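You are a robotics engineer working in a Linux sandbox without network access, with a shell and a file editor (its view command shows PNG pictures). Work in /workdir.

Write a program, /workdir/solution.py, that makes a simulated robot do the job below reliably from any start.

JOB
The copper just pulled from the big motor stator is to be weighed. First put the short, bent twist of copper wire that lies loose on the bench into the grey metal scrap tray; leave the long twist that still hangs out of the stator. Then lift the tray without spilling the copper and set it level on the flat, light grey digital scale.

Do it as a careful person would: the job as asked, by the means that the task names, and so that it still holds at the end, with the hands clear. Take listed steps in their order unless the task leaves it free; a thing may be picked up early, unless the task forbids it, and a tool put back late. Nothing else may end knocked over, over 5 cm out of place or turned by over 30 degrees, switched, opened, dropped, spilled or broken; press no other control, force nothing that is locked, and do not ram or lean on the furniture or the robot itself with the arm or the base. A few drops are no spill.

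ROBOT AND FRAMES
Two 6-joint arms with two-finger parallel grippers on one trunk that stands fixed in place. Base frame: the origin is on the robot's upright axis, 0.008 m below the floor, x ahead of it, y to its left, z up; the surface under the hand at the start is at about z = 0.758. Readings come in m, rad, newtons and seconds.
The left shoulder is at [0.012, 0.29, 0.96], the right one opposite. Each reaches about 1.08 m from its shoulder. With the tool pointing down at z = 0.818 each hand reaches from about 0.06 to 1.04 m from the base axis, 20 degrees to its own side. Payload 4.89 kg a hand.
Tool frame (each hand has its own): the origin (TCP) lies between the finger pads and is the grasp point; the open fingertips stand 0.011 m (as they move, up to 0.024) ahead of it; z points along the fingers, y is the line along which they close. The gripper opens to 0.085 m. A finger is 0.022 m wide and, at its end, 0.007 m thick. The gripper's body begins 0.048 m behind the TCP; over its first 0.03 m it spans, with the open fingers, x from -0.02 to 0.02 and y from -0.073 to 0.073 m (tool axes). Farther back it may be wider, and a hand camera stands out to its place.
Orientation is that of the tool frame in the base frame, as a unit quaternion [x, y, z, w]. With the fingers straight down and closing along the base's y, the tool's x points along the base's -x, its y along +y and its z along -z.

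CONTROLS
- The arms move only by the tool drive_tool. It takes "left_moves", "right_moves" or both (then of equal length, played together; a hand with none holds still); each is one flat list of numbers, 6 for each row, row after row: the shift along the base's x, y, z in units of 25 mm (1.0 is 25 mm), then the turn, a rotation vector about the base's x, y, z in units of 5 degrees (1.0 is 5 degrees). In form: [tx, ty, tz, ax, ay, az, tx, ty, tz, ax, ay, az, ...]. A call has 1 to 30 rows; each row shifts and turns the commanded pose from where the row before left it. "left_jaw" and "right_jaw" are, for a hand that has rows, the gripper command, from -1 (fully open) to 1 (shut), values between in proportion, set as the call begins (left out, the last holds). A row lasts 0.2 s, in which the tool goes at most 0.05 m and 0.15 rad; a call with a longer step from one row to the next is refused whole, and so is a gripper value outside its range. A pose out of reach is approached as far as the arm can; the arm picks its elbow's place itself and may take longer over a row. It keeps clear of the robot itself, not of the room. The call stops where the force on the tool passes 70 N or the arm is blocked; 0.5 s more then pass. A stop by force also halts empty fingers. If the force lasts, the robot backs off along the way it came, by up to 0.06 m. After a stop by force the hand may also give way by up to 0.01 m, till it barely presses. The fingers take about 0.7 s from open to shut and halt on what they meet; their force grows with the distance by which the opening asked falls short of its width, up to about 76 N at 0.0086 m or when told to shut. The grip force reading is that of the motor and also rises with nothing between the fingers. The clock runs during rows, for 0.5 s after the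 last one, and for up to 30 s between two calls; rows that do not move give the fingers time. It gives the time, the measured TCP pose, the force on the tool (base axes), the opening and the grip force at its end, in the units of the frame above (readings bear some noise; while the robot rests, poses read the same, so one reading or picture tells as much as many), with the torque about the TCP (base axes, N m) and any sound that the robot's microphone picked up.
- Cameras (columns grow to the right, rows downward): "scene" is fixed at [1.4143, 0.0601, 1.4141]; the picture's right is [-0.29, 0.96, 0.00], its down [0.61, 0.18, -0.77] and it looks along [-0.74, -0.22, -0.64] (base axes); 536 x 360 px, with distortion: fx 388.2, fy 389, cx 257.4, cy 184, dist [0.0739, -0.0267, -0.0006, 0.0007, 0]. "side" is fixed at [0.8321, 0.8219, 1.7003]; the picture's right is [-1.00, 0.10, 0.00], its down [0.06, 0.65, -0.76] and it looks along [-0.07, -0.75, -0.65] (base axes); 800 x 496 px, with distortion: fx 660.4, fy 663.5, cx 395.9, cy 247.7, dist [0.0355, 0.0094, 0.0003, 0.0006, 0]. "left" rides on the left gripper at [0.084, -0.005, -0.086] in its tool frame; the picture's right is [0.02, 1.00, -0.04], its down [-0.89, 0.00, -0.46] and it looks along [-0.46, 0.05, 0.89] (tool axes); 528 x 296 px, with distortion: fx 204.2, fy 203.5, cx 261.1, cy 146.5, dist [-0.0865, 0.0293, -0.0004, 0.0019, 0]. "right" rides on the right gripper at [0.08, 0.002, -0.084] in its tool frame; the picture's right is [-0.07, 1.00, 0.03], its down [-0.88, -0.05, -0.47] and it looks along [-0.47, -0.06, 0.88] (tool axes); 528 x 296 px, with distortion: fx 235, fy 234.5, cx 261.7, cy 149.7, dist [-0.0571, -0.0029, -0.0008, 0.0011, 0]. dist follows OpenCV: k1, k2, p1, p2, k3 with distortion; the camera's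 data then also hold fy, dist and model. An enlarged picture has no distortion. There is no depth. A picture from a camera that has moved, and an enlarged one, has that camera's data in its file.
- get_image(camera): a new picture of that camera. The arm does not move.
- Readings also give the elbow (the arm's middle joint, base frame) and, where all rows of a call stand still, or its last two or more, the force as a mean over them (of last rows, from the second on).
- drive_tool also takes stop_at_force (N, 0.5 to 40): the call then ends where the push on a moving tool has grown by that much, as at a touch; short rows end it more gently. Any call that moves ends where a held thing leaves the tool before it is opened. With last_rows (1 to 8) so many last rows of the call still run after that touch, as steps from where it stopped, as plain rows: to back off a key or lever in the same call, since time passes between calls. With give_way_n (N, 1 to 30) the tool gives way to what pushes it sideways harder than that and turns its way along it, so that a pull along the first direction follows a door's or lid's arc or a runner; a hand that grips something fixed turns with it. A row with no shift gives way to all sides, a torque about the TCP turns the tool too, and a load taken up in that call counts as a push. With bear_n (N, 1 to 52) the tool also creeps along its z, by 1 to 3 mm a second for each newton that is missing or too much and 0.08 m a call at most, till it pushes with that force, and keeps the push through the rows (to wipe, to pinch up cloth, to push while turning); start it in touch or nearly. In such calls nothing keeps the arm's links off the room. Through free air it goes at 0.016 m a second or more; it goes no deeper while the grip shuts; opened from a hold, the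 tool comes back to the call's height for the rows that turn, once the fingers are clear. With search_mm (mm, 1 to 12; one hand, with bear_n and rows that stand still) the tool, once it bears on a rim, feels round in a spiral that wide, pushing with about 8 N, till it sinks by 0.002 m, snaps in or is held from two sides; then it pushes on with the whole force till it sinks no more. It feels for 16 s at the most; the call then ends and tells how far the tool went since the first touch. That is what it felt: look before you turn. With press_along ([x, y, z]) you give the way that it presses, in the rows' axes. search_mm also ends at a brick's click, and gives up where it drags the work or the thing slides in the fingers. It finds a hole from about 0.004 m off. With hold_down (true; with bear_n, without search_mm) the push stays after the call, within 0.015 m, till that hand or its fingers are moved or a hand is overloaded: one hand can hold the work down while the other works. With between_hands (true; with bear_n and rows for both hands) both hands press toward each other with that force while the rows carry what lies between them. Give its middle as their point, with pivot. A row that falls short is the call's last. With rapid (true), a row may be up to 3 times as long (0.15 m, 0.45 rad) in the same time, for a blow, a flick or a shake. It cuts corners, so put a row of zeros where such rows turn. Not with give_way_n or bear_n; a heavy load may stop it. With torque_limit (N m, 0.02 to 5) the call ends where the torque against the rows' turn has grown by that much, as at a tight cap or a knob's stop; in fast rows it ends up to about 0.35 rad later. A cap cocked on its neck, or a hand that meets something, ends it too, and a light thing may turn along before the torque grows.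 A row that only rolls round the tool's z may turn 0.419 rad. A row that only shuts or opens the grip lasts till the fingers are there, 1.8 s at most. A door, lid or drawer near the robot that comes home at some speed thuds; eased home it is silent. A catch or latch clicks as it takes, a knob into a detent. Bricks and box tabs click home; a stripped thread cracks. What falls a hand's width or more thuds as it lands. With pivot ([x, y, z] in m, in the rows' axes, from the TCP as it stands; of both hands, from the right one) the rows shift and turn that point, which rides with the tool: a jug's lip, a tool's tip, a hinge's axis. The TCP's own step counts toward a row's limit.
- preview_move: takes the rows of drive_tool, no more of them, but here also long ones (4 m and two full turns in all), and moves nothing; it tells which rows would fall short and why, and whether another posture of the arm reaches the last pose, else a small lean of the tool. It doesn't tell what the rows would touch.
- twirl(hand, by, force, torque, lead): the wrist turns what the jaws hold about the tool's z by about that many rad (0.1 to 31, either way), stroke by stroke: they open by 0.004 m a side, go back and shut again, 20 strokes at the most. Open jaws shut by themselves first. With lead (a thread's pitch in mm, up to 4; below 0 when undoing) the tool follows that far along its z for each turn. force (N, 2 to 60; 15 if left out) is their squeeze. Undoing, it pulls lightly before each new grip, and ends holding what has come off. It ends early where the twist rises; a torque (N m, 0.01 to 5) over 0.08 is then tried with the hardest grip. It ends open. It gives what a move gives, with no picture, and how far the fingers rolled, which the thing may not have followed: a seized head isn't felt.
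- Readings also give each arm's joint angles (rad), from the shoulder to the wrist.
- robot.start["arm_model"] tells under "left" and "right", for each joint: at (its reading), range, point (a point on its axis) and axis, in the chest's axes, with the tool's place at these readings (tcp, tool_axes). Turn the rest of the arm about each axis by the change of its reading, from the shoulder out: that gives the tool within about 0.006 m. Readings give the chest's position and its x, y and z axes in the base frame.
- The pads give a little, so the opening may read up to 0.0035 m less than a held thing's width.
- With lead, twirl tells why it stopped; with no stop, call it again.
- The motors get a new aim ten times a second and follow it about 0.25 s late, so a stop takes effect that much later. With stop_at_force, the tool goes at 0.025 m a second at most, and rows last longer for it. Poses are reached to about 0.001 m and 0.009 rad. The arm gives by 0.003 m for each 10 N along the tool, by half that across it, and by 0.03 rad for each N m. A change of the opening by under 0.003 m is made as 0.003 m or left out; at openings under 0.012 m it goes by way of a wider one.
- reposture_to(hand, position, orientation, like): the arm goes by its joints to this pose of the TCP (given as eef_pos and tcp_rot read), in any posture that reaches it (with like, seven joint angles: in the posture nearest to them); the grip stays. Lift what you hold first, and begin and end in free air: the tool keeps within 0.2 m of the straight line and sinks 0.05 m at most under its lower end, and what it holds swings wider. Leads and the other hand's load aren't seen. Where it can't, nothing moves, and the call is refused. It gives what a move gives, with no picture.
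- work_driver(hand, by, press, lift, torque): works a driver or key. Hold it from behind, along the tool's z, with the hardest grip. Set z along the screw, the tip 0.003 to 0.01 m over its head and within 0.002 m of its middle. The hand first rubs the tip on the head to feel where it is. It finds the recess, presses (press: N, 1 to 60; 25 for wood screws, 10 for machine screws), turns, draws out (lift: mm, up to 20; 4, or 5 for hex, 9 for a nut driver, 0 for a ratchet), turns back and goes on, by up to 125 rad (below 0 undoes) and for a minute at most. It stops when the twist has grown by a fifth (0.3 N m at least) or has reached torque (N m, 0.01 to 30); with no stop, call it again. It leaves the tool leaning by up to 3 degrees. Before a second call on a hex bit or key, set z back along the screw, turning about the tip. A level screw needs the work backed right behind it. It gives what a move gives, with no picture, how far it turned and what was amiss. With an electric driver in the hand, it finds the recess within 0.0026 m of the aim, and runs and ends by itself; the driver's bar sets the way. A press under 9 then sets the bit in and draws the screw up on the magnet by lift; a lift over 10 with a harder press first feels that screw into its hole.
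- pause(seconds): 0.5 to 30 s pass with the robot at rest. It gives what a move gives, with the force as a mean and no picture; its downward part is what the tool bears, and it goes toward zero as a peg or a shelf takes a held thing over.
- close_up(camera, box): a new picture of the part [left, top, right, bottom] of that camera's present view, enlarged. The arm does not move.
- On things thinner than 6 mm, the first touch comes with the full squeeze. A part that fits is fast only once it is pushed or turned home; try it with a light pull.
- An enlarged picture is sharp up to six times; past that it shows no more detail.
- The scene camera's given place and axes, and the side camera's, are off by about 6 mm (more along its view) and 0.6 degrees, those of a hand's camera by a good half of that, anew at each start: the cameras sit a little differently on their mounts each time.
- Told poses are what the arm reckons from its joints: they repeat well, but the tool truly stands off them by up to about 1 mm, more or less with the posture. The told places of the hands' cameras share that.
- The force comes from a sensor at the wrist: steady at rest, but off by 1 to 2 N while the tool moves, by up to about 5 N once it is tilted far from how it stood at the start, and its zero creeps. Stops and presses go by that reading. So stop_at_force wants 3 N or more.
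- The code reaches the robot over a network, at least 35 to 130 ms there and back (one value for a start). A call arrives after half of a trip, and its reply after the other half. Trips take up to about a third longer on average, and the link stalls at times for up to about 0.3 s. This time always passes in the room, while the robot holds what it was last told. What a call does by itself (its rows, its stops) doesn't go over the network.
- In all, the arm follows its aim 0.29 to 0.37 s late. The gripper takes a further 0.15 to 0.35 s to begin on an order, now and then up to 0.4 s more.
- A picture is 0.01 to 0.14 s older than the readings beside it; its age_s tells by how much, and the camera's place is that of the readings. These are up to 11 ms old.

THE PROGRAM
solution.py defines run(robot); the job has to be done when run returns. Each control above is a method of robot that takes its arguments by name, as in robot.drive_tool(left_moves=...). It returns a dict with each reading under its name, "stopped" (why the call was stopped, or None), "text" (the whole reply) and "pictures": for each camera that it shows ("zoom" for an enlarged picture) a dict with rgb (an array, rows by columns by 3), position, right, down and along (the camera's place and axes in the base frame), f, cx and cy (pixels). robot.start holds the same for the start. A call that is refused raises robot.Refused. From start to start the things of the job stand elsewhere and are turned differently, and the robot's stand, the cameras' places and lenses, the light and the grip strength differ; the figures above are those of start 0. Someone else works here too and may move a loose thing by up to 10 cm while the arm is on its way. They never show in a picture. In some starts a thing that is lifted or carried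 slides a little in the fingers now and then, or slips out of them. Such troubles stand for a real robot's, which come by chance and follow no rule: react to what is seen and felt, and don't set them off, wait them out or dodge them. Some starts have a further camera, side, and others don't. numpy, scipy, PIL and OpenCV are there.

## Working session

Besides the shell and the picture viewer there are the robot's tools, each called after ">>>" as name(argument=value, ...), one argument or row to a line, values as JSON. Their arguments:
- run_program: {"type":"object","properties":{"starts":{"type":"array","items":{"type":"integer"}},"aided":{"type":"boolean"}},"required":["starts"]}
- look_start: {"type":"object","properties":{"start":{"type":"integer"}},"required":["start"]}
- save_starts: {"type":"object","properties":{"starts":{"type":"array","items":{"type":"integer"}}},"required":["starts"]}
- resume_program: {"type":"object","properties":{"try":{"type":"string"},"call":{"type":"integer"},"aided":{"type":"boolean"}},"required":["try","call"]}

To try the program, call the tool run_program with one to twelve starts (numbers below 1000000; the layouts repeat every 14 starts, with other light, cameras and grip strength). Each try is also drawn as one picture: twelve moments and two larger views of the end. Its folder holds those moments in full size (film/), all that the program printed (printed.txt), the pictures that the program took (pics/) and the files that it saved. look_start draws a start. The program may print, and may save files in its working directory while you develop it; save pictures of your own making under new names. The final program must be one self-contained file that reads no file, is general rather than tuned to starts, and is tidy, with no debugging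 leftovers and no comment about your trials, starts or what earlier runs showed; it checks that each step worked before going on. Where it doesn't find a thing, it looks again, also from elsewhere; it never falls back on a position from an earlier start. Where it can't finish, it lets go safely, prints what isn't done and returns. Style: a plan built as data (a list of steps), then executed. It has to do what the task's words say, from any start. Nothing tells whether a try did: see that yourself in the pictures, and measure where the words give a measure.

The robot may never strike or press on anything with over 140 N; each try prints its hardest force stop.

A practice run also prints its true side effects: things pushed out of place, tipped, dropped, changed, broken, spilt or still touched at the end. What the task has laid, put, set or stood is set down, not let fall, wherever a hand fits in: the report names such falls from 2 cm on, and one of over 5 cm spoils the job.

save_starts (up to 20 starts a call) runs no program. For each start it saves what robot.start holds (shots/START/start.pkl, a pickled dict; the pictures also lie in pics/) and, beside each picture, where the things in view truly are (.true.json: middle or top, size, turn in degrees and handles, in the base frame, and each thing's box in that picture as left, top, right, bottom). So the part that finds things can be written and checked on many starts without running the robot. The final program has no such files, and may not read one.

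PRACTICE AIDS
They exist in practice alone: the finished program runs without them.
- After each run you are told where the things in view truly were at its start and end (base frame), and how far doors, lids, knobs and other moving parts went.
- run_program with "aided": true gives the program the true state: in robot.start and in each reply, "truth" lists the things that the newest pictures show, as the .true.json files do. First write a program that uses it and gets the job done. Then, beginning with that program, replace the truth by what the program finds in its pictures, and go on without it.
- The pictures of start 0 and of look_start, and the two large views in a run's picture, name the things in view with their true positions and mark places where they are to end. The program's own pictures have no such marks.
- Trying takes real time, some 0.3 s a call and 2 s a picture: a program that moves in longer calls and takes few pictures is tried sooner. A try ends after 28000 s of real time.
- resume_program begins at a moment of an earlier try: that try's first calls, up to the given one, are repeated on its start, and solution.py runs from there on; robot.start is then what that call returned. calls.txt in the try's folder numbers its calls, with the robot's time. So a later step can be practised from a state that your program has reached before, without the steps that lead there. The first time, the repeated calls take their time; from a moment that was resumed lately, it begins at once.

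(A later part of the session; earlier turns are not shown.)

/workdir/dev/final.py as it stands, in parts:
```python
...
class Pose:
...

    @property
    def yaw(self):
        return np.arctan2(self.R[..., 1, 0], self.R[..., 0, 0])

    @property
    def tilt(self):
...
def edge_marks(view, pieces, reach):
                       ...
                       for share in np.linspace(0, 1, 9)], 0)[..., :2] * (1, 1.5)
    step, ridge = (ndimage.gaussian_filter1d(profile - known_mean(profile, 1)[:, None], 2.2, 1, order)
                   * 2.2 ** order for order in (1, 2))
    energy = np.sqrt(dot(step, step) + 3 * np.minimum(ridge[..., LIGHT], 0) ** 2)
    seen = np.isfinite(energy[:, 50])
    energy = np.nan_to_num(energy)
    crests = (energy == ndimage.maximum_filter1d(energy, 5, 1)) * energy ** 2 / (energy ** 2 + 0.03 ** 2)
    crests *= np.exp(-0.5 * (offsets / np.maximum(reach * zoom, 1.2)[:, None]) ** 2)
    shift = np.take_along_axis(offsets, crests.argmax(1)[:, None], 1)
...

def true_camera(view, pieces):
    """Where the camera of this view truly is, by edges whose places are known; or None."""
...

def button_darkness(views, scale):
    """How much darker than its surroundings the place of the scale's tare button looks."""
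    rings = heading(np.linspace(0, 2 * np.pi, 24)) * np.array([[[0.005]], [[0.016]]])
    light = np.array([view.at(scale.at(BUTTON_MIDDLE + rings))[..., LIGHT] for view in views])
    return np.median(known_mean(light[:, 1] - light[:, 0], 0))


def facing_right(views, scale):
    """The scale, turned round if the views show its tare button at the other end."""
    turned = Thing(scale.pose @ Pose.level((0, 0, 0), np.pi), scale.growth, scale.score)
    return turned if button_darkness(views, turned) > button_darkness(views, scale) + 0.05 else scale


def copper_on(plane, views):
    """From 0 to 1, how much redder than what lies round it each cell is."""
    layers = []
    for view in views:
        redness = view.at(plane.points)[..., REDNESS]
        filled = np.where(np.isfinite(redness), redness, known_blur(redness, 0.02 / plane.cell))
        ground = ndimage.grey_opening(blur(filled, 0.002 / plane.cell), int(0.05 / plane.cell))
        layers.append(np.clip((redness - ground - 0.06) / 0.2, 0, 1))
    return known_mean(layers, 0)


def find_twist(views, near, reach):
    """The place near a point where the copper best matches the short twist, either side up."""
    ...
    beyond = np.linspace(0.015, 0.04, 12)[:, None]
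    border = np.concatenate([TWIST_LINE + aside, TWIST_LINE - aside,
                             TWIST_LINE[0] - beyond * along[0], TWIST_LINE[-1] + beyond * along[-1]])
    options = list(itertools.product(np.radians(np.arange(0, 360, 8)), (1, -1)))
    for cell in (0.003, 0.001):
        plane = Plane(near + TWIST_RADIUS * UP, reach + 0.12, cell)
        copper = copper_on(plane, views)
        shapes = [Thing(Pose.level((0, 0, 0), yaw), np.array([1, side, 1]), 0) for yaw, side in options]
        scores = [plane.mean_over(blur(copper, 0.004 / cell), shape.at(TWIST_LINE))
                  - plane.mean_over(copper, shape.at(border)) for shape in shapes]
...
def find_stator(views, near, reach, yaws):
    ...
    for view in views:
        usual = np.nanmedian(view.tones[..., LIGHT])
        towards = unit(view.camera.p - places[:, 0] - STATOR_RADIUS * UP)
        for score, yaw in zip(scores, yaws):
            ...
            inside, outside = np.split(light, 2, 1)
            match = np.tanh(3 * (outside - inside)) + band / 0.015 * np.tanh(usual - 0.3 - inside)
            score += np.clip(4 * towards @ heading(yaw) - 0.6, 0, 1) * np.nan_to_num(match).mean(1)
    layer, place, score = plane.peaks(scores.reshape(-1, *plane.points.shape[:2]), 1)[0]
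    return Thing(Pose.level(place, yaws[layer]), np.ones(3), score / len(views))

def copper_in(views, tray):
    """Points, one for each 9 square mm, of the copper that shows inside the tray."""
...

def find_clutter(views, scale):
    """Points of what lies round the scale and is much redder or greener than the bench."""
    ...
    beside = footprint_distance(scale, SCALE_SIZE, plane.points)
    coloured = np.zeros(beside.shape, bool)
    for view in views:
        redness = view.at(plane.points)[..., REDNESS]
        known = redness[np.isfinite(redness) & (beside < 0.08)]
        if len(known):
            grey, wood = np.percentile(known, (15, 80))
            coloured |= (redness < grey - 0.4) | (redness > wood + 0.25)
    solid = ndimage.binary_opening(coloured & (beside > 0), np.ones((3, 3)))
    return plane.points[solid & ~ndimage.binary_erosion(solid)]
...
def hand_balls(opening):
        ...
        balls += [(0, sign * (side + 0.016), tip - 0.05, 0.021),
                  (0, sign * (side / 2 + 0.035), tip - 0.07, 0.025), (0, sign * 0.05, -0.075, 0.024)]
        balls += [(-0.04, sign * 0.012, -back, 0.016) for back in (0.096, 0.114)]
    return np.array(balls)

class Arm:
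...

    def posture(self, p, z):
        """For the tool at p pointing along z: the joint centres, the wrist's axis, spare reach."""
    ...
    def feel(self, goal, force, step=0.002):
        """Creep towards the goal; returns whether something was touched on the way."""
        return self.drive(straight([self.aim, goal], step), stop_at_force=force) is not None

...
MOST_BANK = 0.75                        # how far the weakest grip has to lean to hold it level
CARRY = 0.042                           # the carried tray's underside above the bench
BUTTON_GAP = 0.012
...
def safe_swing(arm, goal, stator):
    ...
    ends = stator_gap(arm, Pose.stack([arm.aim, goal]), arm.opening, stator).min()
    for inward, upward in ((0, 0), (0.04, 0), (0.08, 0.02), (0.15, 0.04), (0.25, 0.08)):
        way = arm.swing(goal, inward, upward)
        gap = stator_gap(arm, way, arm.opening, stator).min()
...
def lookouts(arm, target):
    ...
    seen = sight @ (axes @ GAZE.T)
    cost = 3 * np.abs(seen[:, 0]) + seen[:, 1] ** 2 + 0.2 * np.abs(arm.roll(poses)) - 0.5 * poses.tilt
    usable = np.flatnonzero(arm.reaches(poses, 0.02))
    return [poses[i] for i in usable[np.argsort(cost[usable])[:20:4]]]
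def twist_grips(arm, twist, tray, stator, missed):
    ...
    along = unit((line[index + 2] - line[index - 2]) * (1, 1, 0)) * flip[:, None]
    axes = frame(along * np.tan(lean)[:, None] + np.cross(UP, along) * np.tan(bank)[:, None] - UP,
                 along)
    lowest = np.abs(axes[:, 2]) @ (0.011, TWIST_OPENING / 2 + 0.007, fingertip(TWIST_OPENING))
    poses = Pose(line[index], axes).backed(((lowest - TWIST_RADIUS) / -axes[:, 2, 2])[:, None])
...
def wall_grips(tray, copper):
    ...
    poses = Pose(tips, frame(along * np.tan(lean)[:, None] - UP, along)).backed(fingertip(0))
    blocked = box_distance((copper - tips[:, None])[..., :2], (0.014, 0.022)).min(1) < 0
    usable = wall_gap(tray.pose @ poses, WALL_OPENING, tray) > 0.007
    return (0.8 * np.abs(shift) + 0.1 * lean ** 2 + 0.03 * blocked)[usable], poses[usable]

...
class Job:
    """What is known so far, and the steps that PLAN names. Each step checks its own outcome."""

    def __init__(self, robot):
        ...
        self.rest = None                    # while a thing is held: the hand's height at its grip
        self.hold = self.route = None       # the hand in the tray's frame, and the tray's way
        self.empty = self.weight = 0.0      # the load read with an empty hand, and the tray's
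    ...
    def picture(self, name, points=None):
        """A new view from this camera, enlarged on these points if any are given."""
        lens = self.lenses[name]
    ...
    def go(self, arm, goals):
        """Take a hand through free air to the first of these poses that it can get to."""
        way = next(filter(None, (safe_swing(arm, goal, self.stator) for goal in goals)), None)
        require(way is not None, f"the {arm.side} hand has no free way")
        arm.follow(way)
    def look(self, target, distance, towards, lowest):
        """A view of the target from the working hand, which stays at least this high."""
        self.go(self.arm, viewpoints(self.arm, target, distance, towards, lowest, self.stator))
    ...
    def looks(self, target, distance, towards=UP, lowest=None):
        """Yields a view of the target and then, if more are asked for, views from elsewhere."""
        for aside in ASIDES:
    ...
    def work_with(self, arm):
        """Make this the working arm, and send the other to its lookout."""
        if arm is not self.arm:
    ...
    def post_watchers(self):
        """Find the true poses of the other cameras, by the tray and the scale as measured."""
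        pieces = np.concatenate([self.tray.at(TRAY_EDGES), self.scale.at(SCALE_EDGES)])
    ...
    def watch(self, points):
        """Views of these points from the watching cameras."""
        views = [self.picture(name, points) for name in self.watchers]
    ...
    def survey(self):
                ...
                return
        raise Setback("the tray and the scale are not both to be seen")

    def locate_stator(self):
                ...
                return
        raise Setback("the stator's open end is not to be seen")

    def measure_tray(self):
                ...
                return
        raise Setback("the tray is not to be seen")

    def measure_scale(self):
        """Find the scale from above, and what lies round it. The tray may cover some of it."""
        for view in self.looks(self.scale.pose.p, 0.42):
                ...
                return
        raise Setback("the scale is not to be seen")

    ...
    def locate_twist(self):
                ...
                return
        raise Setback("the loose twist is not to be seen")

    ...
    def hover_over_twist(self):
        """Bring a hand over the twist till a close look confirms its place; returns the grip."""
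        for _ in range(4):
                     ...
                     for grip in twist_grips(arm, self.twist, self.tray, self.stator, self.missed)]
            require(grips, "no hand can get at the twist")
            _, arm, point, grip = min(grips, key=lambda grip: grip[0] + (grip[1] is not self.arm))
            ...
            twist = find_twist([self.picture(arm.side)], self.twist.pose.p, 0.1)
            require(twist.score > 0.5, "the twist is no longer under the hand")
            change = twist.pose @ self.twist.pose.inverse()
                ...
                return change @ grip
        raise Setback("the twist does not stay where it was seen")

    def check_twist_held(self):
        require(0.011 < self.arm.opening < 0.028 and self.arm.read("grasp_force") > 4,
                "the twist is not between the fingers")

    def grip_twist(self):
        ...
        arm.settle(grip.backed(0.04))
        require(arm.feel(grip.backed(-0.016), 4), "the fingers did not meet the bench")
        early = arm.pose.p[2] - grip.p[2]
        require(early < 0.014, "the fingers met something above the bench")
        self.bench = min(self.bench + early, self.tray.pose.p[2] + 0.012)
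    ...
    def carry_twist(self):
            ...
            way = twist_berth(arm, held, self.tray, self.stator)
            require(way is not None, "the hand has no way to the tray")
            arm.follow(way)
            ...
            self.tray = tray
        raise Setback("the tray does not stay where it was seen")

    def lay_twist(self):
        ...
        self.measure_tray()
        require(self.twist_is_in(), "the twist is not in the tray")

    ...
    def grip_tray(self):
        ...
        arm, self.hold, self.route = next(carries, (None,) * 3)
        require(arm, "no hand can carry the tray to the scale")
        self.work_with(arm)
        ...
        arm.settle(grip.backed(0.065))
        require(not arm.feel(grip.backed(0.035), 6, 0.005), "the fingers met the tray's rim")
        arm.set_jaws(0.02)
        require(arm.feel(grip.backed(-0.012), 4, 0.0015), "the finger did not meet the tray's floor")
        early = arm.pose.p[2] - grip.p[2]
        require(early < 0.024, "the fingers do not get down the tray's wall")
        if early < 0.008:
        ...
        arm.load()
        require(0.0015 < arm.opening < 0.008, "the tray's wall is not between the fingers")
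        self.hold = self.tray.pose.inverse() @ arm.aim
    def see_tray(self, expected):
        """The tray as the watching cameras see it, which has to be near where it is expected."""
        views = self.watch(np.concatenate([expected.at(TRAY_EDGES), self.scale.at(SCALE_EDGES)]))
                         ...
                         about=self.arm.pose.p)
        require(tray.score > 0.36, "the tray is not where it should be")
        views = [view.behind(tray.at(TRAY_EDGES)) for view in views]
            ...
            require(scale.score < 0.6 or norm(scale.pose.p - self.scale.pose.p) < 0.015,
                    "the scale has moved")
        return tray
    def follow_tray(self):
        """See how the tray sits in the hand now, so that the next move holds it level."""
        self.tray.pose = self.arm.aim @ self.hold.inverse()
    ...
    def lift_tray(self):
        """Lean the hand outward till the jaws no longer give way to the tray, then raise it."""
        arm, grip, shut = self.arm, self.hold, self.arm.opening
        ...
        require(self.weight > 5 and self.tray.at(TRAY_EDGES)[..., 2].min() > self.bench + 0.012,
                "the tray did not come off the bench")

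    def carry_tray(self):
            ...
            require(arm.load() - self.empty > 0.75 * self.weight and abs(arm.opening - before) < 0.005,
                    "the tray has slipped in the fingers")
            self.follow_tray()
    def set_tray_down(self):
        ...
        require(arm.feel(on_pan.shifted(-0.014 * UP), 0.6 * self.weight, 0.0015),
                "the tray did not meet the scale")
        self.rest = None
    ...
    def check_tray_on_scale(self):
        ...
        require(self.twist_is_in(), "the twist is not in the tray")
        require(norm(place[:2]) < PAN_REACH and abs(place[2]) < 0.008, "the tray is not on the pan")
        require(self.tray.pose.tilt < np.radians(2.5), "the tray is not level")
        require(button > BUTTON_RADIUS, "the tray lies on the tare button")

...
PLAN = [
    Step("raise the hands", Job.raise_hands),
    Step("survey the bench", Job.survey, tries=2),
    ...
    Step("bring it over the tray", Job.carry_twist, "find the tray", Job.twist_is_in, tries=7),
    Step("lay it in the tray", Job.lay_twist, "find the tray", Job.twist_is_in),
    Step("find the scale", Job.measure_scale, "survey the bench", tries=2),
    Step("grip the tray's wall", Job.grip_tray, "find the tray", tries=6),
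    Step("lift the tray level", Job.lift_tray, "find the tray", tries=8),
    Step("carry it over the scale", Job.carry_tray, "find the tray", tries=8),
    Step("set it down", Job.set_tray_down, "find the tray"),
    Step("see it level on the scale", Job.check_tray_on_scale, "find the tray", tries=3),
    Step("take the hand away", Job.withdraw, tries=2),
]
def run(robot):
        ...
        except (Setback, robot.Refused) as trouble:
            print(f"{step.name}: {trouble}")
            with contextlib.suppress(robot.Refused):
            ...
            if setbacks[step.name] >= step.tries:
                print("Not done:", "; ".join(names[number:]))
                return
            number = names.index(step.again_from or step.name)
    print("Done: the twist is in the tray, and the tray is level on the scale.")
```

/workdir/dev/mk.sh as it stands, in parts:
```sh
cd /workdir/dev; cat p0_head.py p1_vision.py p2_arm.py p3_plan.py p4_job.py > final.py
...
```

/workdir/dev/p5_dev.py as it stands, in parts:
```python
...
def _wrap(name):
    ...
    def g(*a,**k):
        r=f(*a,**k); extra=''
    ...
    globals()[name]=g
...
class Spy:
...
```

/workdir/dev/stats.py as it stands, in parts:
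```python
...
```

```bash
cd /workdir/dev; cat > v10.py <<'E'
from vcommon import *
ims=[]
for n,D in sets('runs/01[67]_start*/data.pkl'):
    out=n
    tray0,scale,tw,st,z=things(D[8]['T'])
    for d in D:
        if (d['tag'].startswith('find the scale') or d['tag'].startswith('find the loose')):
            v=view(d); tray,scale,tw,_,z=things(d['T']); v=v.behind(np.concatenate([tw.at(TWIST_LINE)+e for e in (.012*np.array([(1,1,0),(1,-1,0),(-1,1,0),(-1,-1,0)]))]))
            f=find_twist([v],st.pose.p,.45); out+=' s%.2f %s'%(f.score,st.pose.to_local(f.pose.p)[0,:2].round(2))
            if f.score>.55: ims.append(draw(v,[(f.at(TWIST_LINE),(0,255,0))]))
    print(out)
if ims: sheet(ims[:9],3,'a.png')
print(D[-1]['T'].get('press lever'))
E
python3 v10.py
```

```text
016_start0 s0.58 [-0.07  0.38] s0.61 [-0.09  0.03]
016_start6 s0.59 [-0.1   0.06] s0.49 [0.48 0.41] s0.47 [0.4  0.35]
017_start101 s0.55 [-0.11  0.07] s0.56 [-0.11  0.05]
017_start102 s0.56 [-0.07  0.4 ] s0.51 [0.39 0.34]
017_start103 s0.57 [-0.08  0.05] s0.59 [-0.07  0.36]
017_start105 s0.51 [-0.08  0.08] s0.49 [0.45 0.38]
017_start106 s0.57 [-0.09  0.06] s0.50 [0.03 0.05]
017_start107 s0.59 [-0.09  0.36] s0.48 [0.41 0.32] s0.51 [0.42 0.32]
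017_start108 s0.56 [-0.1   0.07] s0.50 [-0.24 -0.17]
017_start109 s0.60 [-0.07  0.4 ] s0.66 [-0.09  0.04]
017_start110 s0.54 [-0.08  0.36] s0.49 [0.39 0.32]
017_start111 s0.56 [0.03 0.08] s0.55 [-0.09  0.03] s0.50 [0.43 0.37] s0.53 [-0.09  0.05] s0.62 [-0.12  0.02] s0.60 [-0.08  0.03] s0.50 [-0.07  0.38]
017_start113 s0.57 [-0.09  0.05] s0.66 [-0.09  0.03]
017_start114 s0.64 [-0.09  0.43] s0.52 [-0.33 -0.2 ]
{'name': 'press lever', 'centre': [0.306, -0.655, 0.922], 'handles': [[0.403, -0.625, 0.899]], 'moves': 'turns', 'axis': [0.38, -0.92, 0.0], 'pivot': [0.165, -0.732, 0.958], 'now': -0.0, 'shut_open': [0.0, 100.0]}
```

```bash
cd /workdir/dev; mkdir -p bak1; cp p?_*.py bak1/; python3 - <<'E'
def sub(fn,pairs):
    s=open(fn).read()
    for a,b in pairs:
        assert s.count(a)==1,(fn,a,s.count(a))
        s=s.replace(a,b)
    open(fn,'w').write(s)
s=open('p1_vision.py').read()
i=s.index('def copper_in('); j=s.index('def find_clutter(')
s=s[:i]+s[j:]
open('p1_vision.py','w').write(s)
sub('p1_vision.py',[
('''    step, ridge = (ndimage.gaussian_filter1d(profile - known_mean(profile, 1)[:, None], 2.2, 1, order)
                   * 2.2 ** order for order in (1, 2))
''','''    profile -= known_mean(profile, 1)[:, None]
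    step, ridge = (ndimage.gaussian_filter1d(profile, 2.2, 1, order) * 2.2 ** order
                   for order in (1, 2))
'''),
('''    crests = (energy == ndimage.maximum_filter1d(energy, 5, 1)) * energy ** 2 / (energy ** 2 + 0.03 ** 2)
''','''    crests = energy ** 2 / (energy ** 2 + 0.03 ** 2)
    crests *= energy == ndimage.maximum_filter1d(energy, 5, 1)
'''),
('''def true_camera(''','''def fit_on_bench(view, thing, edges):
    """The thing, level and at its present height, as one view shows it. A camera's place is least
    sure along its view, so the fit is left free that way and then slid back."""
    fit = fit_thing([view], thing, edges, rise=0.008, growth=0.005)
    along = view.camera.R[:, 2]
    fit.pose = fit.pose.shifted(along * (thing.pose.p[2] - fit.pose.p[2]) / along[2])
    return fit


def true_camera('''),
('''def button_darkness(views, scale):''','''def button_darkness(view, scale):'''),
('''    light = np.array([view.at(scale.at(BUTTON_MIDDLE + rings))[..., LIGHT] for view in views])
    return np.median(known_mean(light[:, 1] - light[:, 0], 0))
''','''    button, around = view.at(scale.at(BUTTON_MIDDLE + rings))[..., LIGHT]
    return np.median(np.nan_to_num(around - button))
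'''),
('''def facing_right(views, scale):
    """The scale, turned round if the views show its tare button at the other end."""''','''def facing_right(view, scale):
    """The scale, turned round if the view shows its tare button at the other end."""'''),
('''    return turned if button_darkness(views, turned) > button_darkness(views, scale) + 0.05 else scale
''','''    return max(scale, turned, key=lambda option: button_darkness(view, option))
'''),
('''def copper_on(plane, views):
    """From 0 to 1, how much redder than what lies round it each cell is."""
    layers = []
    for view in views:
        redness = view.at(plane.points)[..., REDNESS]
        filled = np.where(np.isfinite(redness), redness, known_blur(redness, 0.02 / plane.cell))
        ground = ndimage.grey_opening(blur(filled, 0.002 / plane.cell), int(0.05 / plane.cell))
        layers.append(np.clip((redness - ground - 0.06) / 0.2, 0, 1))
    return known_mean(layers, 0)
''','''def copper_on(plane, view):
    """From 0 to 1, how much redder than what lies round it each cell is."""
    redness = view.at(plane.points)[..., REDNESS]
    filled = np.where(np.isfinite(redness), redness, known_blur(redness, 0.02 / plane.cell))
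    ground = ndimage.grey_opening(blur(filled, 0.002 / plane.cell), int(0.05 / plane.cell))
    return np.nan_to_num(np.clip((redness - ground - 0.06) / 0.2, 0, 1))
'''),
('def find_twist(views, near, reach):','def find_twist(view, near, reach):'),
('''    border = np.concatenate([TWIST_LINE + aside, TWIST_LINE - aside,
                             TWIST_LINE[0] - beyond * along[0], TWIST_LINE[-1] + beyond * along[-1]])
''','''    border = np.concatenate([TWIST_LINE + aside, TWIST_LINE[0] - beyond * along[0],
                             TWIST_LINE - aside, TWIST_LINE[-1] + beyond * along[-1]])
'''),
('copper = copper_on(plane, views)\n','copper = copper_on(plane, view)\n'),
('''        shapes = [Thing(Pose.level((0, 0, 0), yaw), np.array([1, side, 1]), 0) for yaw, side in options]
''','''        shapes = [Thing(Pose.level((0, 0, 0), yaw), np.array([1, side, 1]), 0.0)
                  for yaw, side in options]
'''),
('''        usual = np.nanmedian(view.tones[..., LIGHT])
''','''        dark = np.nanmedian(view.tones[..., LIGHT]) - 0.5
'''),
('''            match = np.tanh(3 * (outside - inside)) + band / 0.015 * np.tanh(usual - 0.3 - inside)
            score += np.clip(4 * towards @ heading(yaw) - 0.6, 0, 1) * np.nan_to_num(match).mean(1)
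''','''            match = np.tanh(0.7 * (outside - inside)) - 0.4 * np.maximum(inside - dark, 0)
            score += (towards @ heading(yaw) > 0.1) * np.nan_to_num(match).mean(1)
'''),
('def find_clutter(views, scale):','def find_clutter(view, scale):'),
('''    coloured = np.zeros(beside.shape, bool)
    for view in views:
        redness = view.at(plane.points)[..., REDNESS]
        known = redness[np.isfinite(redness) & (beside < 0.08)]
        if len(known):
            grey, wood = np.percentile(known, (15, 80))
            coloured |= (redness < grey - 0.4) | (redness > wood + 0.25)
''','''    redness = view.at(plane.points)[..., REDNESS]
    grey, wood = np.nanpercentile(redness[beside < 0.08], (15, 80))
    coloured = (redness < grey - 0.4) | (redness > wood + 0.25)
'''),
])
sub('p2_arm.py',[
('''                  (0, sign * (side / 2 + 0.035), tip - 0.07, 0.025), (0, sign * 0.05, -0.075, 0.024)]
''','''                  (0, sign * (side / 2 + 0.035), tip - 0.07, 0.025),
                  (0, sign * 0.05, -0.075, 0.024)]
'''),
('''    def posture(self''','''    @property
    def holding(self):
        return self.opening > 0.0015 and self.read("grasp_force") > 4

    def posture(self'''),
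])
sub('p3_plan.py',[
('''    for inward, upward in ((0, 0), (0.04, 0), (0.08, 0.02), (0.15, 0.04), (0.25, 0.08)):
''','''    for inward, upward in ((0, 0), (0.04, 0), (0.08, 0.02), (0.15, 0.04), (0.25, 0.08),
                           (0.05, 0.15), (0.15, 0.2)):
'''),
('''    cost = 3 * np.abs(seen[:, 0]) + seen[:, 1] ** 2 + 0.2 * np.abs(arm.roll(poses)) - 0.5 * poses.tilt
''','''    cost = (3 * np.abs(seen[:, 0]) + seen[:, 1] ** 2
            + 0.2 * np.abs(arm.roll(poses)) - 0.5 * poses.tilt)
'''),
('''    axes = frame(along * np.tan(lean)[:, None] + np.cross(UP, along) * np.tan(bank)[:, None] - UP,
                 along)
''','''    slant = along * np.tan(lean)[:, None] + np.cross(UP, along) * np.tan(bank)[:, None]
    axes = frame(slant - UP, along)
'''),
('''(0.014, 0.022)).min(1) < 0
''','''(0.014, 0.022)).min(1) < TWIST_RADIUS
'''),
])
E
cat > p4_job.py <<'E'
# ---------------------------------------------------------------- the job

ASIDES = np.array([(0, 0, 0), (0.4, 0.3, 0), (-0.4, 0.3, 0), (0, -0.5, 0)])   # for further looks


def require(condition, complaint):
    if not condition:
        raise Setback(complaint)


class Job:
    """What is known so far, and the steps that PLAN names. Each step checks its own outcome."""

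    def __init__(self, robot):
        self.robot = robot
        self.arms = {side: Arm(robot, side) for side in ("left", "right")}
        self.lenses = {name: self.view(shot) for name, shot in robot.start["pictures"].items()}
        scene = self.lenses["scene"].camera
        self.middle = scene.backed((scene.p[2] - BENCH_GUESS) / scene.R[2, 2]).p    # of the work
        self.bench = BENCH_GUESS
        self.arm = min(self.arms.values(), key=lambda arm: norm(arm.base - self.middle))
        self.tray = self.scale = self.stator = self.twist = None
        self.clutter = None                 # points of what lies round the scale
        self.missed = []                    # points of the twist's line where it was tried
        self.watchers = {}                  # the true poses of the cameras that stand still
        self.tray_loaded = self.tray_moved = False
        self.rest = None                    # the hand's height with what it holds on the bench
        self.hold = self.route = None       # the hand in the tray's frame, and the tray's way
        self.empty = self.weight = 0.0      # the load read with an empty hand, and the tray's

    # ------------------------------------------------------------ looking

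    def view(self, picture):
        balls = [arm.balls(arm.pose, arm.opening) for arm in self.arms.values()]
        return View(picture, *map(np.concatenate, zip(*balls)))

    def picture(self, name, points=None):
        """A new view from this camera, enlarged on these points if any are given."""
        lens = self.lenses[name]
        size = np.array(lens.tones.shape[1::-1])
        low, span = np.zeros(2), size
        if points is not None:
            if name in self.arms:
                lens.camera = self.arms[name].pose @ self.arms[name].camera
            pixels = np.clip(lens.pixels(points).reshape(-1, 2), 0, size)
            span = size * np.clip(np.max(1.35 * np.ptp(pixels, 0) / size), 0.2, 1)
            low = np.clip((pixels.min(0) + pixels.max(0) - span) / 2, 0, size - span)
        reply = self.robot.close_up(camera=name, box=np.r_[low, low + span].astype(int).tolist())
        return self.view(reply["pictures"]["zoom"])

    def go(self, arm, goals):
        """Take a hand through free air to the first of these poses that it can get to."""
        way = next(filter(None, (safe_swing(arm, goal, self.stator) for goal in goals)), None)
        require(way is not None, f"the {arm.side} hand has no free way")
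        arm.follow(way)

    def look(self, target, distance, towards, lowest):
        """A view of the target from the working hand, which stays at least this high."""
        self.go(self.arm, viewpoints(self.arm, target, distance, towards, lowest, self.stator))
        if self.arm.opening < JAW_OPEN - 0.005:
            self.arm.set_jaws(JAW_OPEN)
        return self.picture(self.arm.side)

    def looks(self, target, distance, towards=UP, lowest=None):
        """Yields a view of the target and then, if more are asked for, views from elsewhere."""
        for aside in ASIDES:
            yield self.look(target, distance * (1 + 0.5 * norm(aside)), unit(towards) + aside,
                            lowest or self.bench + 0.27)

    def on_bench(self, point):
        return np.r_[point[:2], self.bench]

    def work_with(self, arm):
        """Make this the working arm, and send the other to its lookout."""
        if arm is not self.arm:
            self.withdraw()
            self.arm = arm
            self.watchers.pop(arm.side, None)

    def post_watchers(self):
        """Find the true poses of the other cameras, by the tray and the scale as measured."""
        pieces = np.concatenate([self.tray.at(TRAY_EDGES), self.scale.at(SCALE_EDGES)])
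        for name in self.lenses:
            if name != self.arm.side and not (self.tray_moved and name in self.watchers):
                camera = true_camera(self.picture(name, pieces), pieces)
                if camera is not None:
                    self.watchers[name] = camera

    def watch(self, points):
        """Views of these points from the watching cameras."""
        views = [self.picture(name, points) for name in self.watchers]
        for view, camera in zip(views, self.watchers.values()):
            view.camera = camera
        return views

    # ------------------------------------------------------------ the hands

    def raise_hands(self):
        for arm in self.arms.values():
            arm.drive(straight([arm.aim, arm.aim.shifted((HIGH - arm.aim.p[2]) * UP)], 0.045))
            arm.aim = arm.pose
        for arm in self.arms.values():
            self.go(arm, lookouts(arm, self.middle))

    def withdraw(self):
        self.go(self.arm, lookouts(self.arm, self.middle))

    def let_go(self):
        """Open the fingers a little and raise the hand over the things, clear of the stator."""
        arm = self.arm
        if arm.holding:
            arm.set_jaws(arm.opening + 0.02)
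        rise = self.bench + 0.16 - arm.aim.p[2]
        if rise > 0.03:
            away = self.stator.pose.R[:, 0]
            ways = [straight([arm.aim, arm.aim.shifted(0.05 * UP + low * away),
                              arm.aim.shifted(rise * UP + high * away)], 0.012)
                    for low, high in ((0, 0), (0, 0.04), (0.015, 0.07))]
            squeeze = [np.maximum(0.03 - stator_gap(arm, way, arm.opening, self.stator), 0).mean()
                       for way in ways]
            arm.drive(ways[np.argmin(squeeze)])

    def put_down(self):
        """Lower whatever is held till the hand is rid of its weight, and let go."""
        arm = self.arm
        weight = arm.load() - self.empty
        arm.aim = arm.pose
        if arm.holding:
            lowest = arm.aim.shifted(min(self.rest - 0.005 - arm.aim.p[2], 0) * UP)
            arm.feel(lowest, np.clip(weight + 1, 4, 15), 0.003)
        self.let_go()

    # ------------------------------------------------------------ finding things

    def survey(self):
        views = [self.picture(name) for name in self.lenses if name != self.arm.side]
        towards = UP + 0.5 * unit(self.arm.base - self.middle)
        for view in self.looks(self.middle, 0.65, towards, HIGH):
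            views.append(view)
            tray = find_box(views, TRAY_SIZE, self.middle, 0.6)[0]
            scale = max(find_box(views, SCALE_SIZE, self.middle, 0.6), key=lambda found:
                        found.score - (footprint_distance(tray, TRAY_SIZE, found.pose.p)[0] < 0))
            if min(tray.score, scale.score) > 0.45:
                self.tray, self.scale, self.clutter = tray, scale, None
                self.middle = (tray.pose.p + scale.pose.p) / 2
                return
        raise Setback("the tray and the scale are not both to be seen")

    def locate_stator(self):
        towards = UP + unit(self.arm.base - self.middle)
        for view in self.looks(self.middle + 0.1 * UP, 0.6, towards, HIGH):
            stator = find_stator([view], self.middle, 0.5, np.radians(np.arange(0, 360, 10)))
            sides = 1.2 * UP + heading(stator.pose.yaw + np.array([-0.6, 0.6]))
            views = [view] + [self.look(stator.pose.p + 0.14 * UP, 0.58, side, HIGH)
                              for side in sides]
            for reach, swing in ((0.15, 0.8), (0.03, 0.15)):
                yaws = stator.pose.yaw + np.linspace(-swing, swing, 21)
                stator = find_stator(views, stator.pose.p, reach, yaws)
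            if stator.score > 0.1:
                self.stator = stator
                return
        raise Setback("the stator's open end is not to be seen")

    def spot_twist(self, view, near, reach):
        """Look for the short twist. Outside the tray, where the long one lies too, only a close
        match counts."""
        twist = find_twist(view, near, reach)
        inside = footprint_distance(self.tray, TRAY_SIZE, twist.at(TWIST_LINE)) < 0
        found = twist.score > (0.5 if inside.mean() > 0.3 else 0.7)
        self.twist = twist if found else None
        self.tray_loaded = found and inside.all()

    def twist_is_in(self):
        return self.tray_loaded

    def locate_twist(self):
        near = self.on_bench((self.stator.pose.p + self.middle) / 2)
        for view in self.looks(near, 0.42, UP + 0.45 * self.stator.pose.R[:, 0]):
            self.spot_twist(view, near, 0.4)
            if self.twist:
                return
        raise Setback("the loose twist is not to be seen")

    def measure_tray(self):
        """Find the tray from above, and see whether the twist is in it."""
        near = self.on_bench(self.tray.pose.p)
        for view in self.looks(near, 0.45):
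            if self.tray_moved:
                views = [view] + self.watch(self.tray.at(1.3 * TRAY_EDGES))
                found = find_box(views, TRAY_SIZE, near + 0.01 * UP, 0.15)[0]
                found.growth = self.tray.growth
                tray = fit_thing(views, found, TRAY_EDGES, rise=0.008, tilt=0.04, shift=0.005)
            else:
                tray = fit_on_bench(view, find_box([view], TRAY_SIZE, near, 0.15)[0], TRAY_RIM)
            if tray.score > (0.45 if self.tray_moved else 0.7):
                self.tray = tray
                self.spot_twist(view, tray.pose.p + TRAY_FLOOR * UP, 0.12)
                return
        raise Setback("the tray is not to be seen")

    def measure_scale(self):
        """Find the scale from above, and what lies round it. The tray may cover some of it."""
        near = self.on_bench(self.scale.pose.p)
        for view in self.looks(near, 0.42):
            view = view.behind(self.tray.at(TRAY_EDGES))
            for found in find_box([view], SCALE_SIZE, near, 0.15):
                scale = facing_right(view, fit_on_bench(view, found, SCALE_EDGES))
                if found.score > 0.5 and scale.score > 0.7 and button_darkness(view, scale) > 0.1:
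                    self.scale, self.clutter = scale, find_clutter(view, scale)
                    return
            covered = footprint_distance(self.tray, TRAY_SIZE, near)[0] < 0.06
            if covered and self.clutter is not None:
                return
        raise Setback("the scale is not to be seen")

    # ------------------------------------------------------------ the twist

    def hover_over_twist(self):
        """Bring a hand over the twist till a close look confirms its place; returns the grip."""
        for _ in range(3):
            grips = [grip for arm in self.arms.values()
                     for grip in twist_grips(arm, self.twist, self.tray, self.stator, self.missed)]
            require(grips, "no hand can get at the twist")
            _, arm, point, grip = min(grips, key=lambda grip: grip[0] + (grip[1] is not self.arm))
            self.work_with(arm)
            self.go(arm, [grip.backed(HOVER)])
            arm.set_jaws(TWIST_OPENING)
            twist = find_twist(self.picture(arm.side), self.twist.pose.p, 0.05)
            moved = norm(twist.at(TWIST_LINE) - self.twist.at(TWIST_LINE)).max()
            require(twist.score > 0.45 and moved < 0.04, "the twist is no longer under the hand")
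            change, self.twist = twist.pose @ self.twist.pose.inverse(), twist
            if moved < 0.012:
                self.missed.append(point)
                return change @ grip
        raise Setback("the twist does not stay where it was seen")

    def check_twist_held(self):
        require(self.arm.holding and 0.011 < self.arm.opening < 0.028,
                "the twist is not between the fingers")

    def grip_twist(self):
        grip = self.hover_over_twist()
        arm = self.arm
        arm.settle(grip.backed(0.04))
        require(arm.feel(grip.backed(-0.02), 4), "the fingers did not meet the bench")
        early = arm.pose.p[2] - grip.p[2]
        require(early < 0.016, "the fingers met something above the bench")
        if self.rest is None or early < 0:
            self.bench += early
        arm.move(arm.pose.shifted(0.0025 * UP))
        self.empty, self.rest = arm.load(), arm.aim.p[2]
        arm.set_jaws(0.0135)
        if arm.read("grasp_force") < 22:
            arm.set_jaws(0)
        self.check_twist_held()

    def carry_twist(self):
        arm = self.arm
        held = arm.pose.to_local(self.twist.at(TWIST_LINE))
        arm.move(*twist_lift(arm, held, self.bench + 0.175, self.tray, self.stator), step=0.012)
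        self.check_twist_held()
        for _ in range(3):
            way = twist_berth(arm, held, self.tray, self.stator)
            require(way is not None, "the hand has no way to the tray")
            arm.follow(way)
            self.check_twist_held()
            views = [self.picture(name) for name in self.lenses]
            tray = find_box(views, TRAY_SIZE, self.on_bench(self.tray.pose.p), 0.15)[0]
            if tray.score < 0.4 or norm(tray.pose.p - self.tray.pose.p) < 0.03:
                return
            self.tray = tray
        raise Setback("the tray does not stay where it was seen")

    def lay_twist(self):
        self.arm.move(self.arm.aim.shifted(-0.05 * UP), step=0.015)
        self.check_twist_held()
        self.put_down()
        self.measure_tray()
        require(self.tray_loaded, "the twist is not in the tray")

    # ------------------------------------------------------------ the tray

    def grip_tray(self):
        require(self.tray_loaded, "the twist is not in the tray")
        berths = tray_berths(self.tray, self.scale, self.stator, self.clutter)
        carries = itertools.chain.from_iterable(
            tray_carries(self.arms.values(), self.tray, self.twist.at(TWIST_LINE), berths,
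                         self.bench + CARRY, self.stator, bank) for bank in (MOST_BANK, 0.1))
        arm, self.hold, self.route = next(carries, (None,) * 3)
        require(arm, "no hand can carry the tray to the scale")
        self.work_with(arm)
        self.post_watchers()
        grip = self.tray.pose @ self.hold
        self.go(arm, [grip.backed(WALL_HOVER)])
        arm.set_jaws(WALL_OPENING)
        seen = self.see_tray(self.tray)
        require(seen.score > 0.5 and norm(seen.pose.p - self.tray.pose.p) < 0.012,
                "the tray is no longer where it was seen")
        arm.settle(grip.backed(0.065))
        require(not arm.feel(grip.backed(0.035), 6, 0.005), "the fingers met the tray's rim")
        arm.set_jaws(0.02)
        require(arm.feel(grip.backed(-0.018), 4), "the finger did not meet the tray's floor")
        early = arm.pose.p[2] - grip.p[2]
        require(early < 0.024, "the fingers do not get down the tray's wall")
        arm.move(arm.pose.shifted(0.001 * UP))
        self.empty, self.rest = arm.load(), arm.aim.p[2] + self.bench - self.tray.pose.p[2]
        self.tray_moved = True
        arm.set_jaws(0)
        arm.load()
        require(arm.holding and arm.opening < 0.008, "the tray's wall is not between the fingers")
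        if early < 0.008:
            self.tray.pose = self.tray.pose.shifted(early * UP)
        self.hold = self.tray.pose.inverse() @ arm.aim

    def see_tray(self, expected):
        """The tray as the watching cameras see it, which has to be near where it is expected."""
        views = self.watch(np.concatenate([expected.at(TRAY_EDGES), self.scale.at(SCALE_EDGES)]))
        if not views:
            return expected
        tray = fit_thing(views, expected, TRAY_EDGES, rise=0.007, tilt=0.03, shift=0.002,
                         about=self.arm.pose.p)
        require(tray.score > 0.36, "the tray is not where it should be")
        views = [view.behind(tray.at(TRAY_EDGES)) for view in views]
        if edge_score(views, self.scale.at(SCALE_EDGES)) < 0.6:
            scale = find_box(views, SCALE_SIZE, self.scale.pose.p, 0.12)[0]
            require(scale.score < 0.6 or norm(scale.pose.p - self.scale.pose.p) < 0.012,
                    "the scale has moved")
        return tray

    def follow_tray(self):
        """See how the tray sits in the hand now, so that the next move holds it level."""
        self.tray.pose = self.arm.aim @ self.hold.inverse()
        self.tray = self.see_tray(self.tray)
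        self.hold = self.tray.pose.inverse() @ self.arm.aim

    def tray_is_aloft(self):
        return self.tray.at(TRAY_EDGES)[..., 2].min() > self.bench + 0.008

    def lift_tray(self):
        """Lean the hand outward till the jaws no longer give way to the tray, then raise it."""
        arm, grip, shut = self.arm, self.hold, self.arm.opening
        low = self.tray.pose.shifted(0.006 * UP)
        arm.move(low @ grip, step=0.003)
        for bank in np.radians(np.arange(5, 51, 5)):
            before = arm.opening
            arm.move(*[low @ banked(grip, bank - less) for less in (0.044, 0)])
            if arm.opening - before < 0.0012:
                break
        self.hold = banked(grip, min(bank, 0.03 + 1.04 * (arm.opening - shut) / PRY))
        arm.move(low.shifted(0.01 * UP) @ self.hold, step=0.004)
        self.follow_tray()
        arm.move(self.route[0] @ self.hold, step=0.005)
        self.follow_tray()
        self.weight = arm.load() - self.empty
        require(self.weight > 5 and self.tray_is_aloft(), "the tray did not come off the bench")

    def carry_tray(self):
        arm = self.arm
        for first in range(0, len(self.route.p) - 1, 3):
            before = arm.opening
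            arm.move(*(self.route[first:first + 4] @ self.hold), step=0.01, stop_at_force=6)
            require(arm.load() - self.empty > 0.75 * self.weight, "the tray rests on something")
            self.follow_tray()
            require(self.tray_is_aloft() and abs(arm.opening - before) < 0.005,
                    "the tray has slipped in the fingers")

    def set_tray_down(self):
        arm = self.arm
        arm.move(self.route[-1] @ self.hold, step=0.005)
        on_pan = arm.aim.shifted((SCALE_SIZE[2] - CARRY) * UP)
        require(arm.feel(on_pan.shifted(-0.014 * UP), 0.6 * self.weight, 0.0015),
                "the tray did not meet the scale")
        self.tray.pose = self.route[-1]
        self.let_go()

    def check_tray_on_scale(self):
        self.measure_tray()
        place = self.scale.pose.to_local(self.tray.pose.p)[0] - PAN_MIDDLE
        button = footprint_distance(self.tray, TRAY_SIZE, self.scale.at(BUTTON_MIDDLE))[0]
        require(self.tray_loaded, "the twist is not in the tray")
        require(norm(place[:2]) < PAN_REACH and abs(place[2]) < 0.008, "the tray is not on the pan")
        require(self.tray.pose.tilt < np.radians(2.5), "the tray is not level")
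        require(button > BUTTON_RADIUS, "the tray lies on the tare button")


@dataclass
class Step:
    name: str
    action: Callable
    again_from: str = ""                # the step to go back to after a setback, if not this one
    needless: Callable = None           # tells whether the step can be left out
    tries: int = 4


PLAN = [
    Step("raise the hands", Job.raise_hands),
    Step("survey the bench", Job.survey, tries=2),
    Step("find the stator", Job.locate_stator, tries=2),
    Step("find the tray", Job.measure_tray, "survey the bench"),
    Step("find the loose twist", Job.locate_twist, "find the tray", Job.twist_is_in, tries=2),
    Step("grip the twist", Job.grip_twist, "find the tray", Job.twist_is_in, tries=7),
    Step("bring it over the tray", Job.carry_twist, "find the tray", Job.twist_is_in, tries=7),
    Step("lay it in the tray", Job.lay_twist, "find the tray", Job.twist_is_in),
    Step("find the scale", Job.measure_scale, "survey the bench", tries=2),
    Step("grip the tray's wall", Job.grip_tray, "find the tray", tries=6),
    Step("lift the tray level", Job.lift_tray, "find the tray", tries=8),
    Step("carry it over the scale", Job.carry_tray, "find the tray", tries=8),
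    Step("set it down", Job.set_tray_down, "find the tray"),
    Step("see it level on the scale", Job.check_tray_on_scale, "find the tray", tries=3),
    Step("take the hand away", Job.withdraw, tries=2),
]


def run(robot):
    job = Job(robot)
    names = [step.name for step in PLAN]
    setbacks = collections.Counter()
    number = 0
    while number < len(PLAN):
        step = PLAN[number]
        try:
            if not (step.needless and step.needless(job)):
                step.action(job)
            number += 1
        except (Setback, robot.Refused) as trouble:
            print(f"{step.name}: {trouble}")
            with contextlib.suppress(robot.Refused):
                job.put_down()
            setbacks[step.name] += 1
            if setbacks[step.name] >= step.tries:
                print("Not done:", "; ".join(names[number:]))
                return
            number = names.index(step.again_from or step.name)
    print("Done: the twist is in the tray, and the tray is level on the scale.")
E
sed -i "s/ copper_in find_clutter/ fit_on_bench find_clutter/; s/if name=='fit_thing' and len(a\[2\])!=len(SCALE_EDGES)/if name=='fit_thing' and k.get('growth'): return r\n        if name in('fit_thing','fit_on_bench') and len(a[2])!=len(SCALE_EDGES)/; s/log('     ',name,_brief/log('     ',name.replace('on_bench','thing'),_brief/" p5_dev.py
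sed -i 's/return self.drive(straight(\[self.aim, goal\], step), stop_at_force=force) is not None/return self.drive(straight([self.aim, goal], step), stop_at_force=float(force)) is not None/' p2_arm.py
sed -i 's/^CARRY = 0.042 /CARRY = 0.040 /' p3_plan.py
sed -i "s/'cu',S.get('cu')/'cu',g('lay it in the tray','find_twist'),g('see it level on','find_twist')/" stats.py
sh mk.sh; awk 'length>100{print FILENAME": "FNR}' final.py; python3 -m pyflakes final.py 2>&1 | head
```

```text
final.py: 848
python3.13: No module named pyflakes
```

```bash
cd /workdir/dev; sed -n 848p final.py; python3 - <<'E'
s=open('p3_plan.py').read()
s=s.replace('''    blocked = box_distance((copper - tips[:, None])[..., :2], (0.014, 0.022)).min(1) < TWIST_RADIUS
''','''    room = box_distance((copper - tips[:, None])[..., :2], (0.014, 0.022)).min(1) - TWIST_RADIUS
''').replace("0.03 * blocked)","0.03 * (room < 0))")
open('p3_plan.py','w').write(s)
E
cat > p6_fault.py <<'E'
# ------------------------------------------------ fault injection, development only
_drive=Spy.drive_tool; _init=Spy.__init__
def _i(s,r):
    _init(s,r); rng=np.random.default_rng(int(abs(r.start['pictures']['scene']['position'][0]*1e7+r.start['pictures']['left']['f']*1e3))+SEED)
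    s.fault=FAULTS[rng.integers(len(FAULTS))]; s.count=collections.Counter(); s.rng=rng
    print('FAULT',s.fault); log('FAULT',s.fault); STATE['spy']=s
    if 'no_side' in s.fault:
        s.start=dict(r.start); s.start['pictures']={k:v for k,v in r.start['pictures'].items() if k!='side'}
def _d(s,**k):
    h='left' if 'left_moves' in k else 'right'; st=STATE['step']; s.count[st]+=1; f=s.fault
    share=None
    if st.startswith('bring it') and 'twist' in f and s.count[st]==f['twist'][0]: share=f['twist'][1]
    if st.startswith('carry it') and s.count[st]==f.get('tray'): share=s.rng.uniform(.3,1)
    if share is None: return _drive(s,**k)
    m=k[h+'_moves']; k[h+'_moves']=m[:6*max(1,int(len(m)//6*share))]; _drive(s,**k)
    _drive(s,**{h+'_moves':[0.]*30,h+'_jaw':-.3}); r=dict(_drive(s,**{h+'_moves':[0.]*24,h+'_jaw':1. if st.startswith('carry') else .68}))
    r['stopped']='INJECTED: the held thing left the tool'; return r
Spy.__init__=_i; Spy.drive_tool=_d
def _belief(st,key,names):
    f=st.action
    def g(job):
        s=STATE['spy']
        for name in names:
            if s.fault.get(key)==name and not s.count[key]:
                s.count[key]=1; d=s.rng.uniform(.03,.1)*heading(s.rng.uniform(0,6.28)); log('BELIEF',name,d)
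                th=getattr(job,name); th.pose=th.pose.shifted(d)
                if name=='tray' and job.tray_loaded: job.twist.pose=job.twist.pose.shifted(d)
        f(job)
    st.action=g
_belief(PLAN[9],'late',('tray','scale')); _belief(PLAN[6],'mid',('tray',))
E
cat > mkf.sh <<'E'
cd /workdir/dev; sh mk.sh; echo "FAULTS=$1; SEED=${2:-0}" >> ../solution.py; cat p6_fault.py >> ../solution.py; cd ..; python3 -c "import solution"
E
sh mkf.sh "[dict(twist=(2,.3),tray=3),dict(twist=(2,.45),tray=5,no_side=1),dict(twist=(2,.6),tray=6),dict(twist=(1,.9),tray=7,no_side=1),dict(twist=(2,.38),tray=8),dict(twist=(1,.5),tray=4,no_side=1)]"
```

```text
    tips = np.c_[TWIST_SHARE * copper[:, 0].mean() + shift, wall * TRAY_SIZE[1] * tray.growth[1] / 2,
```

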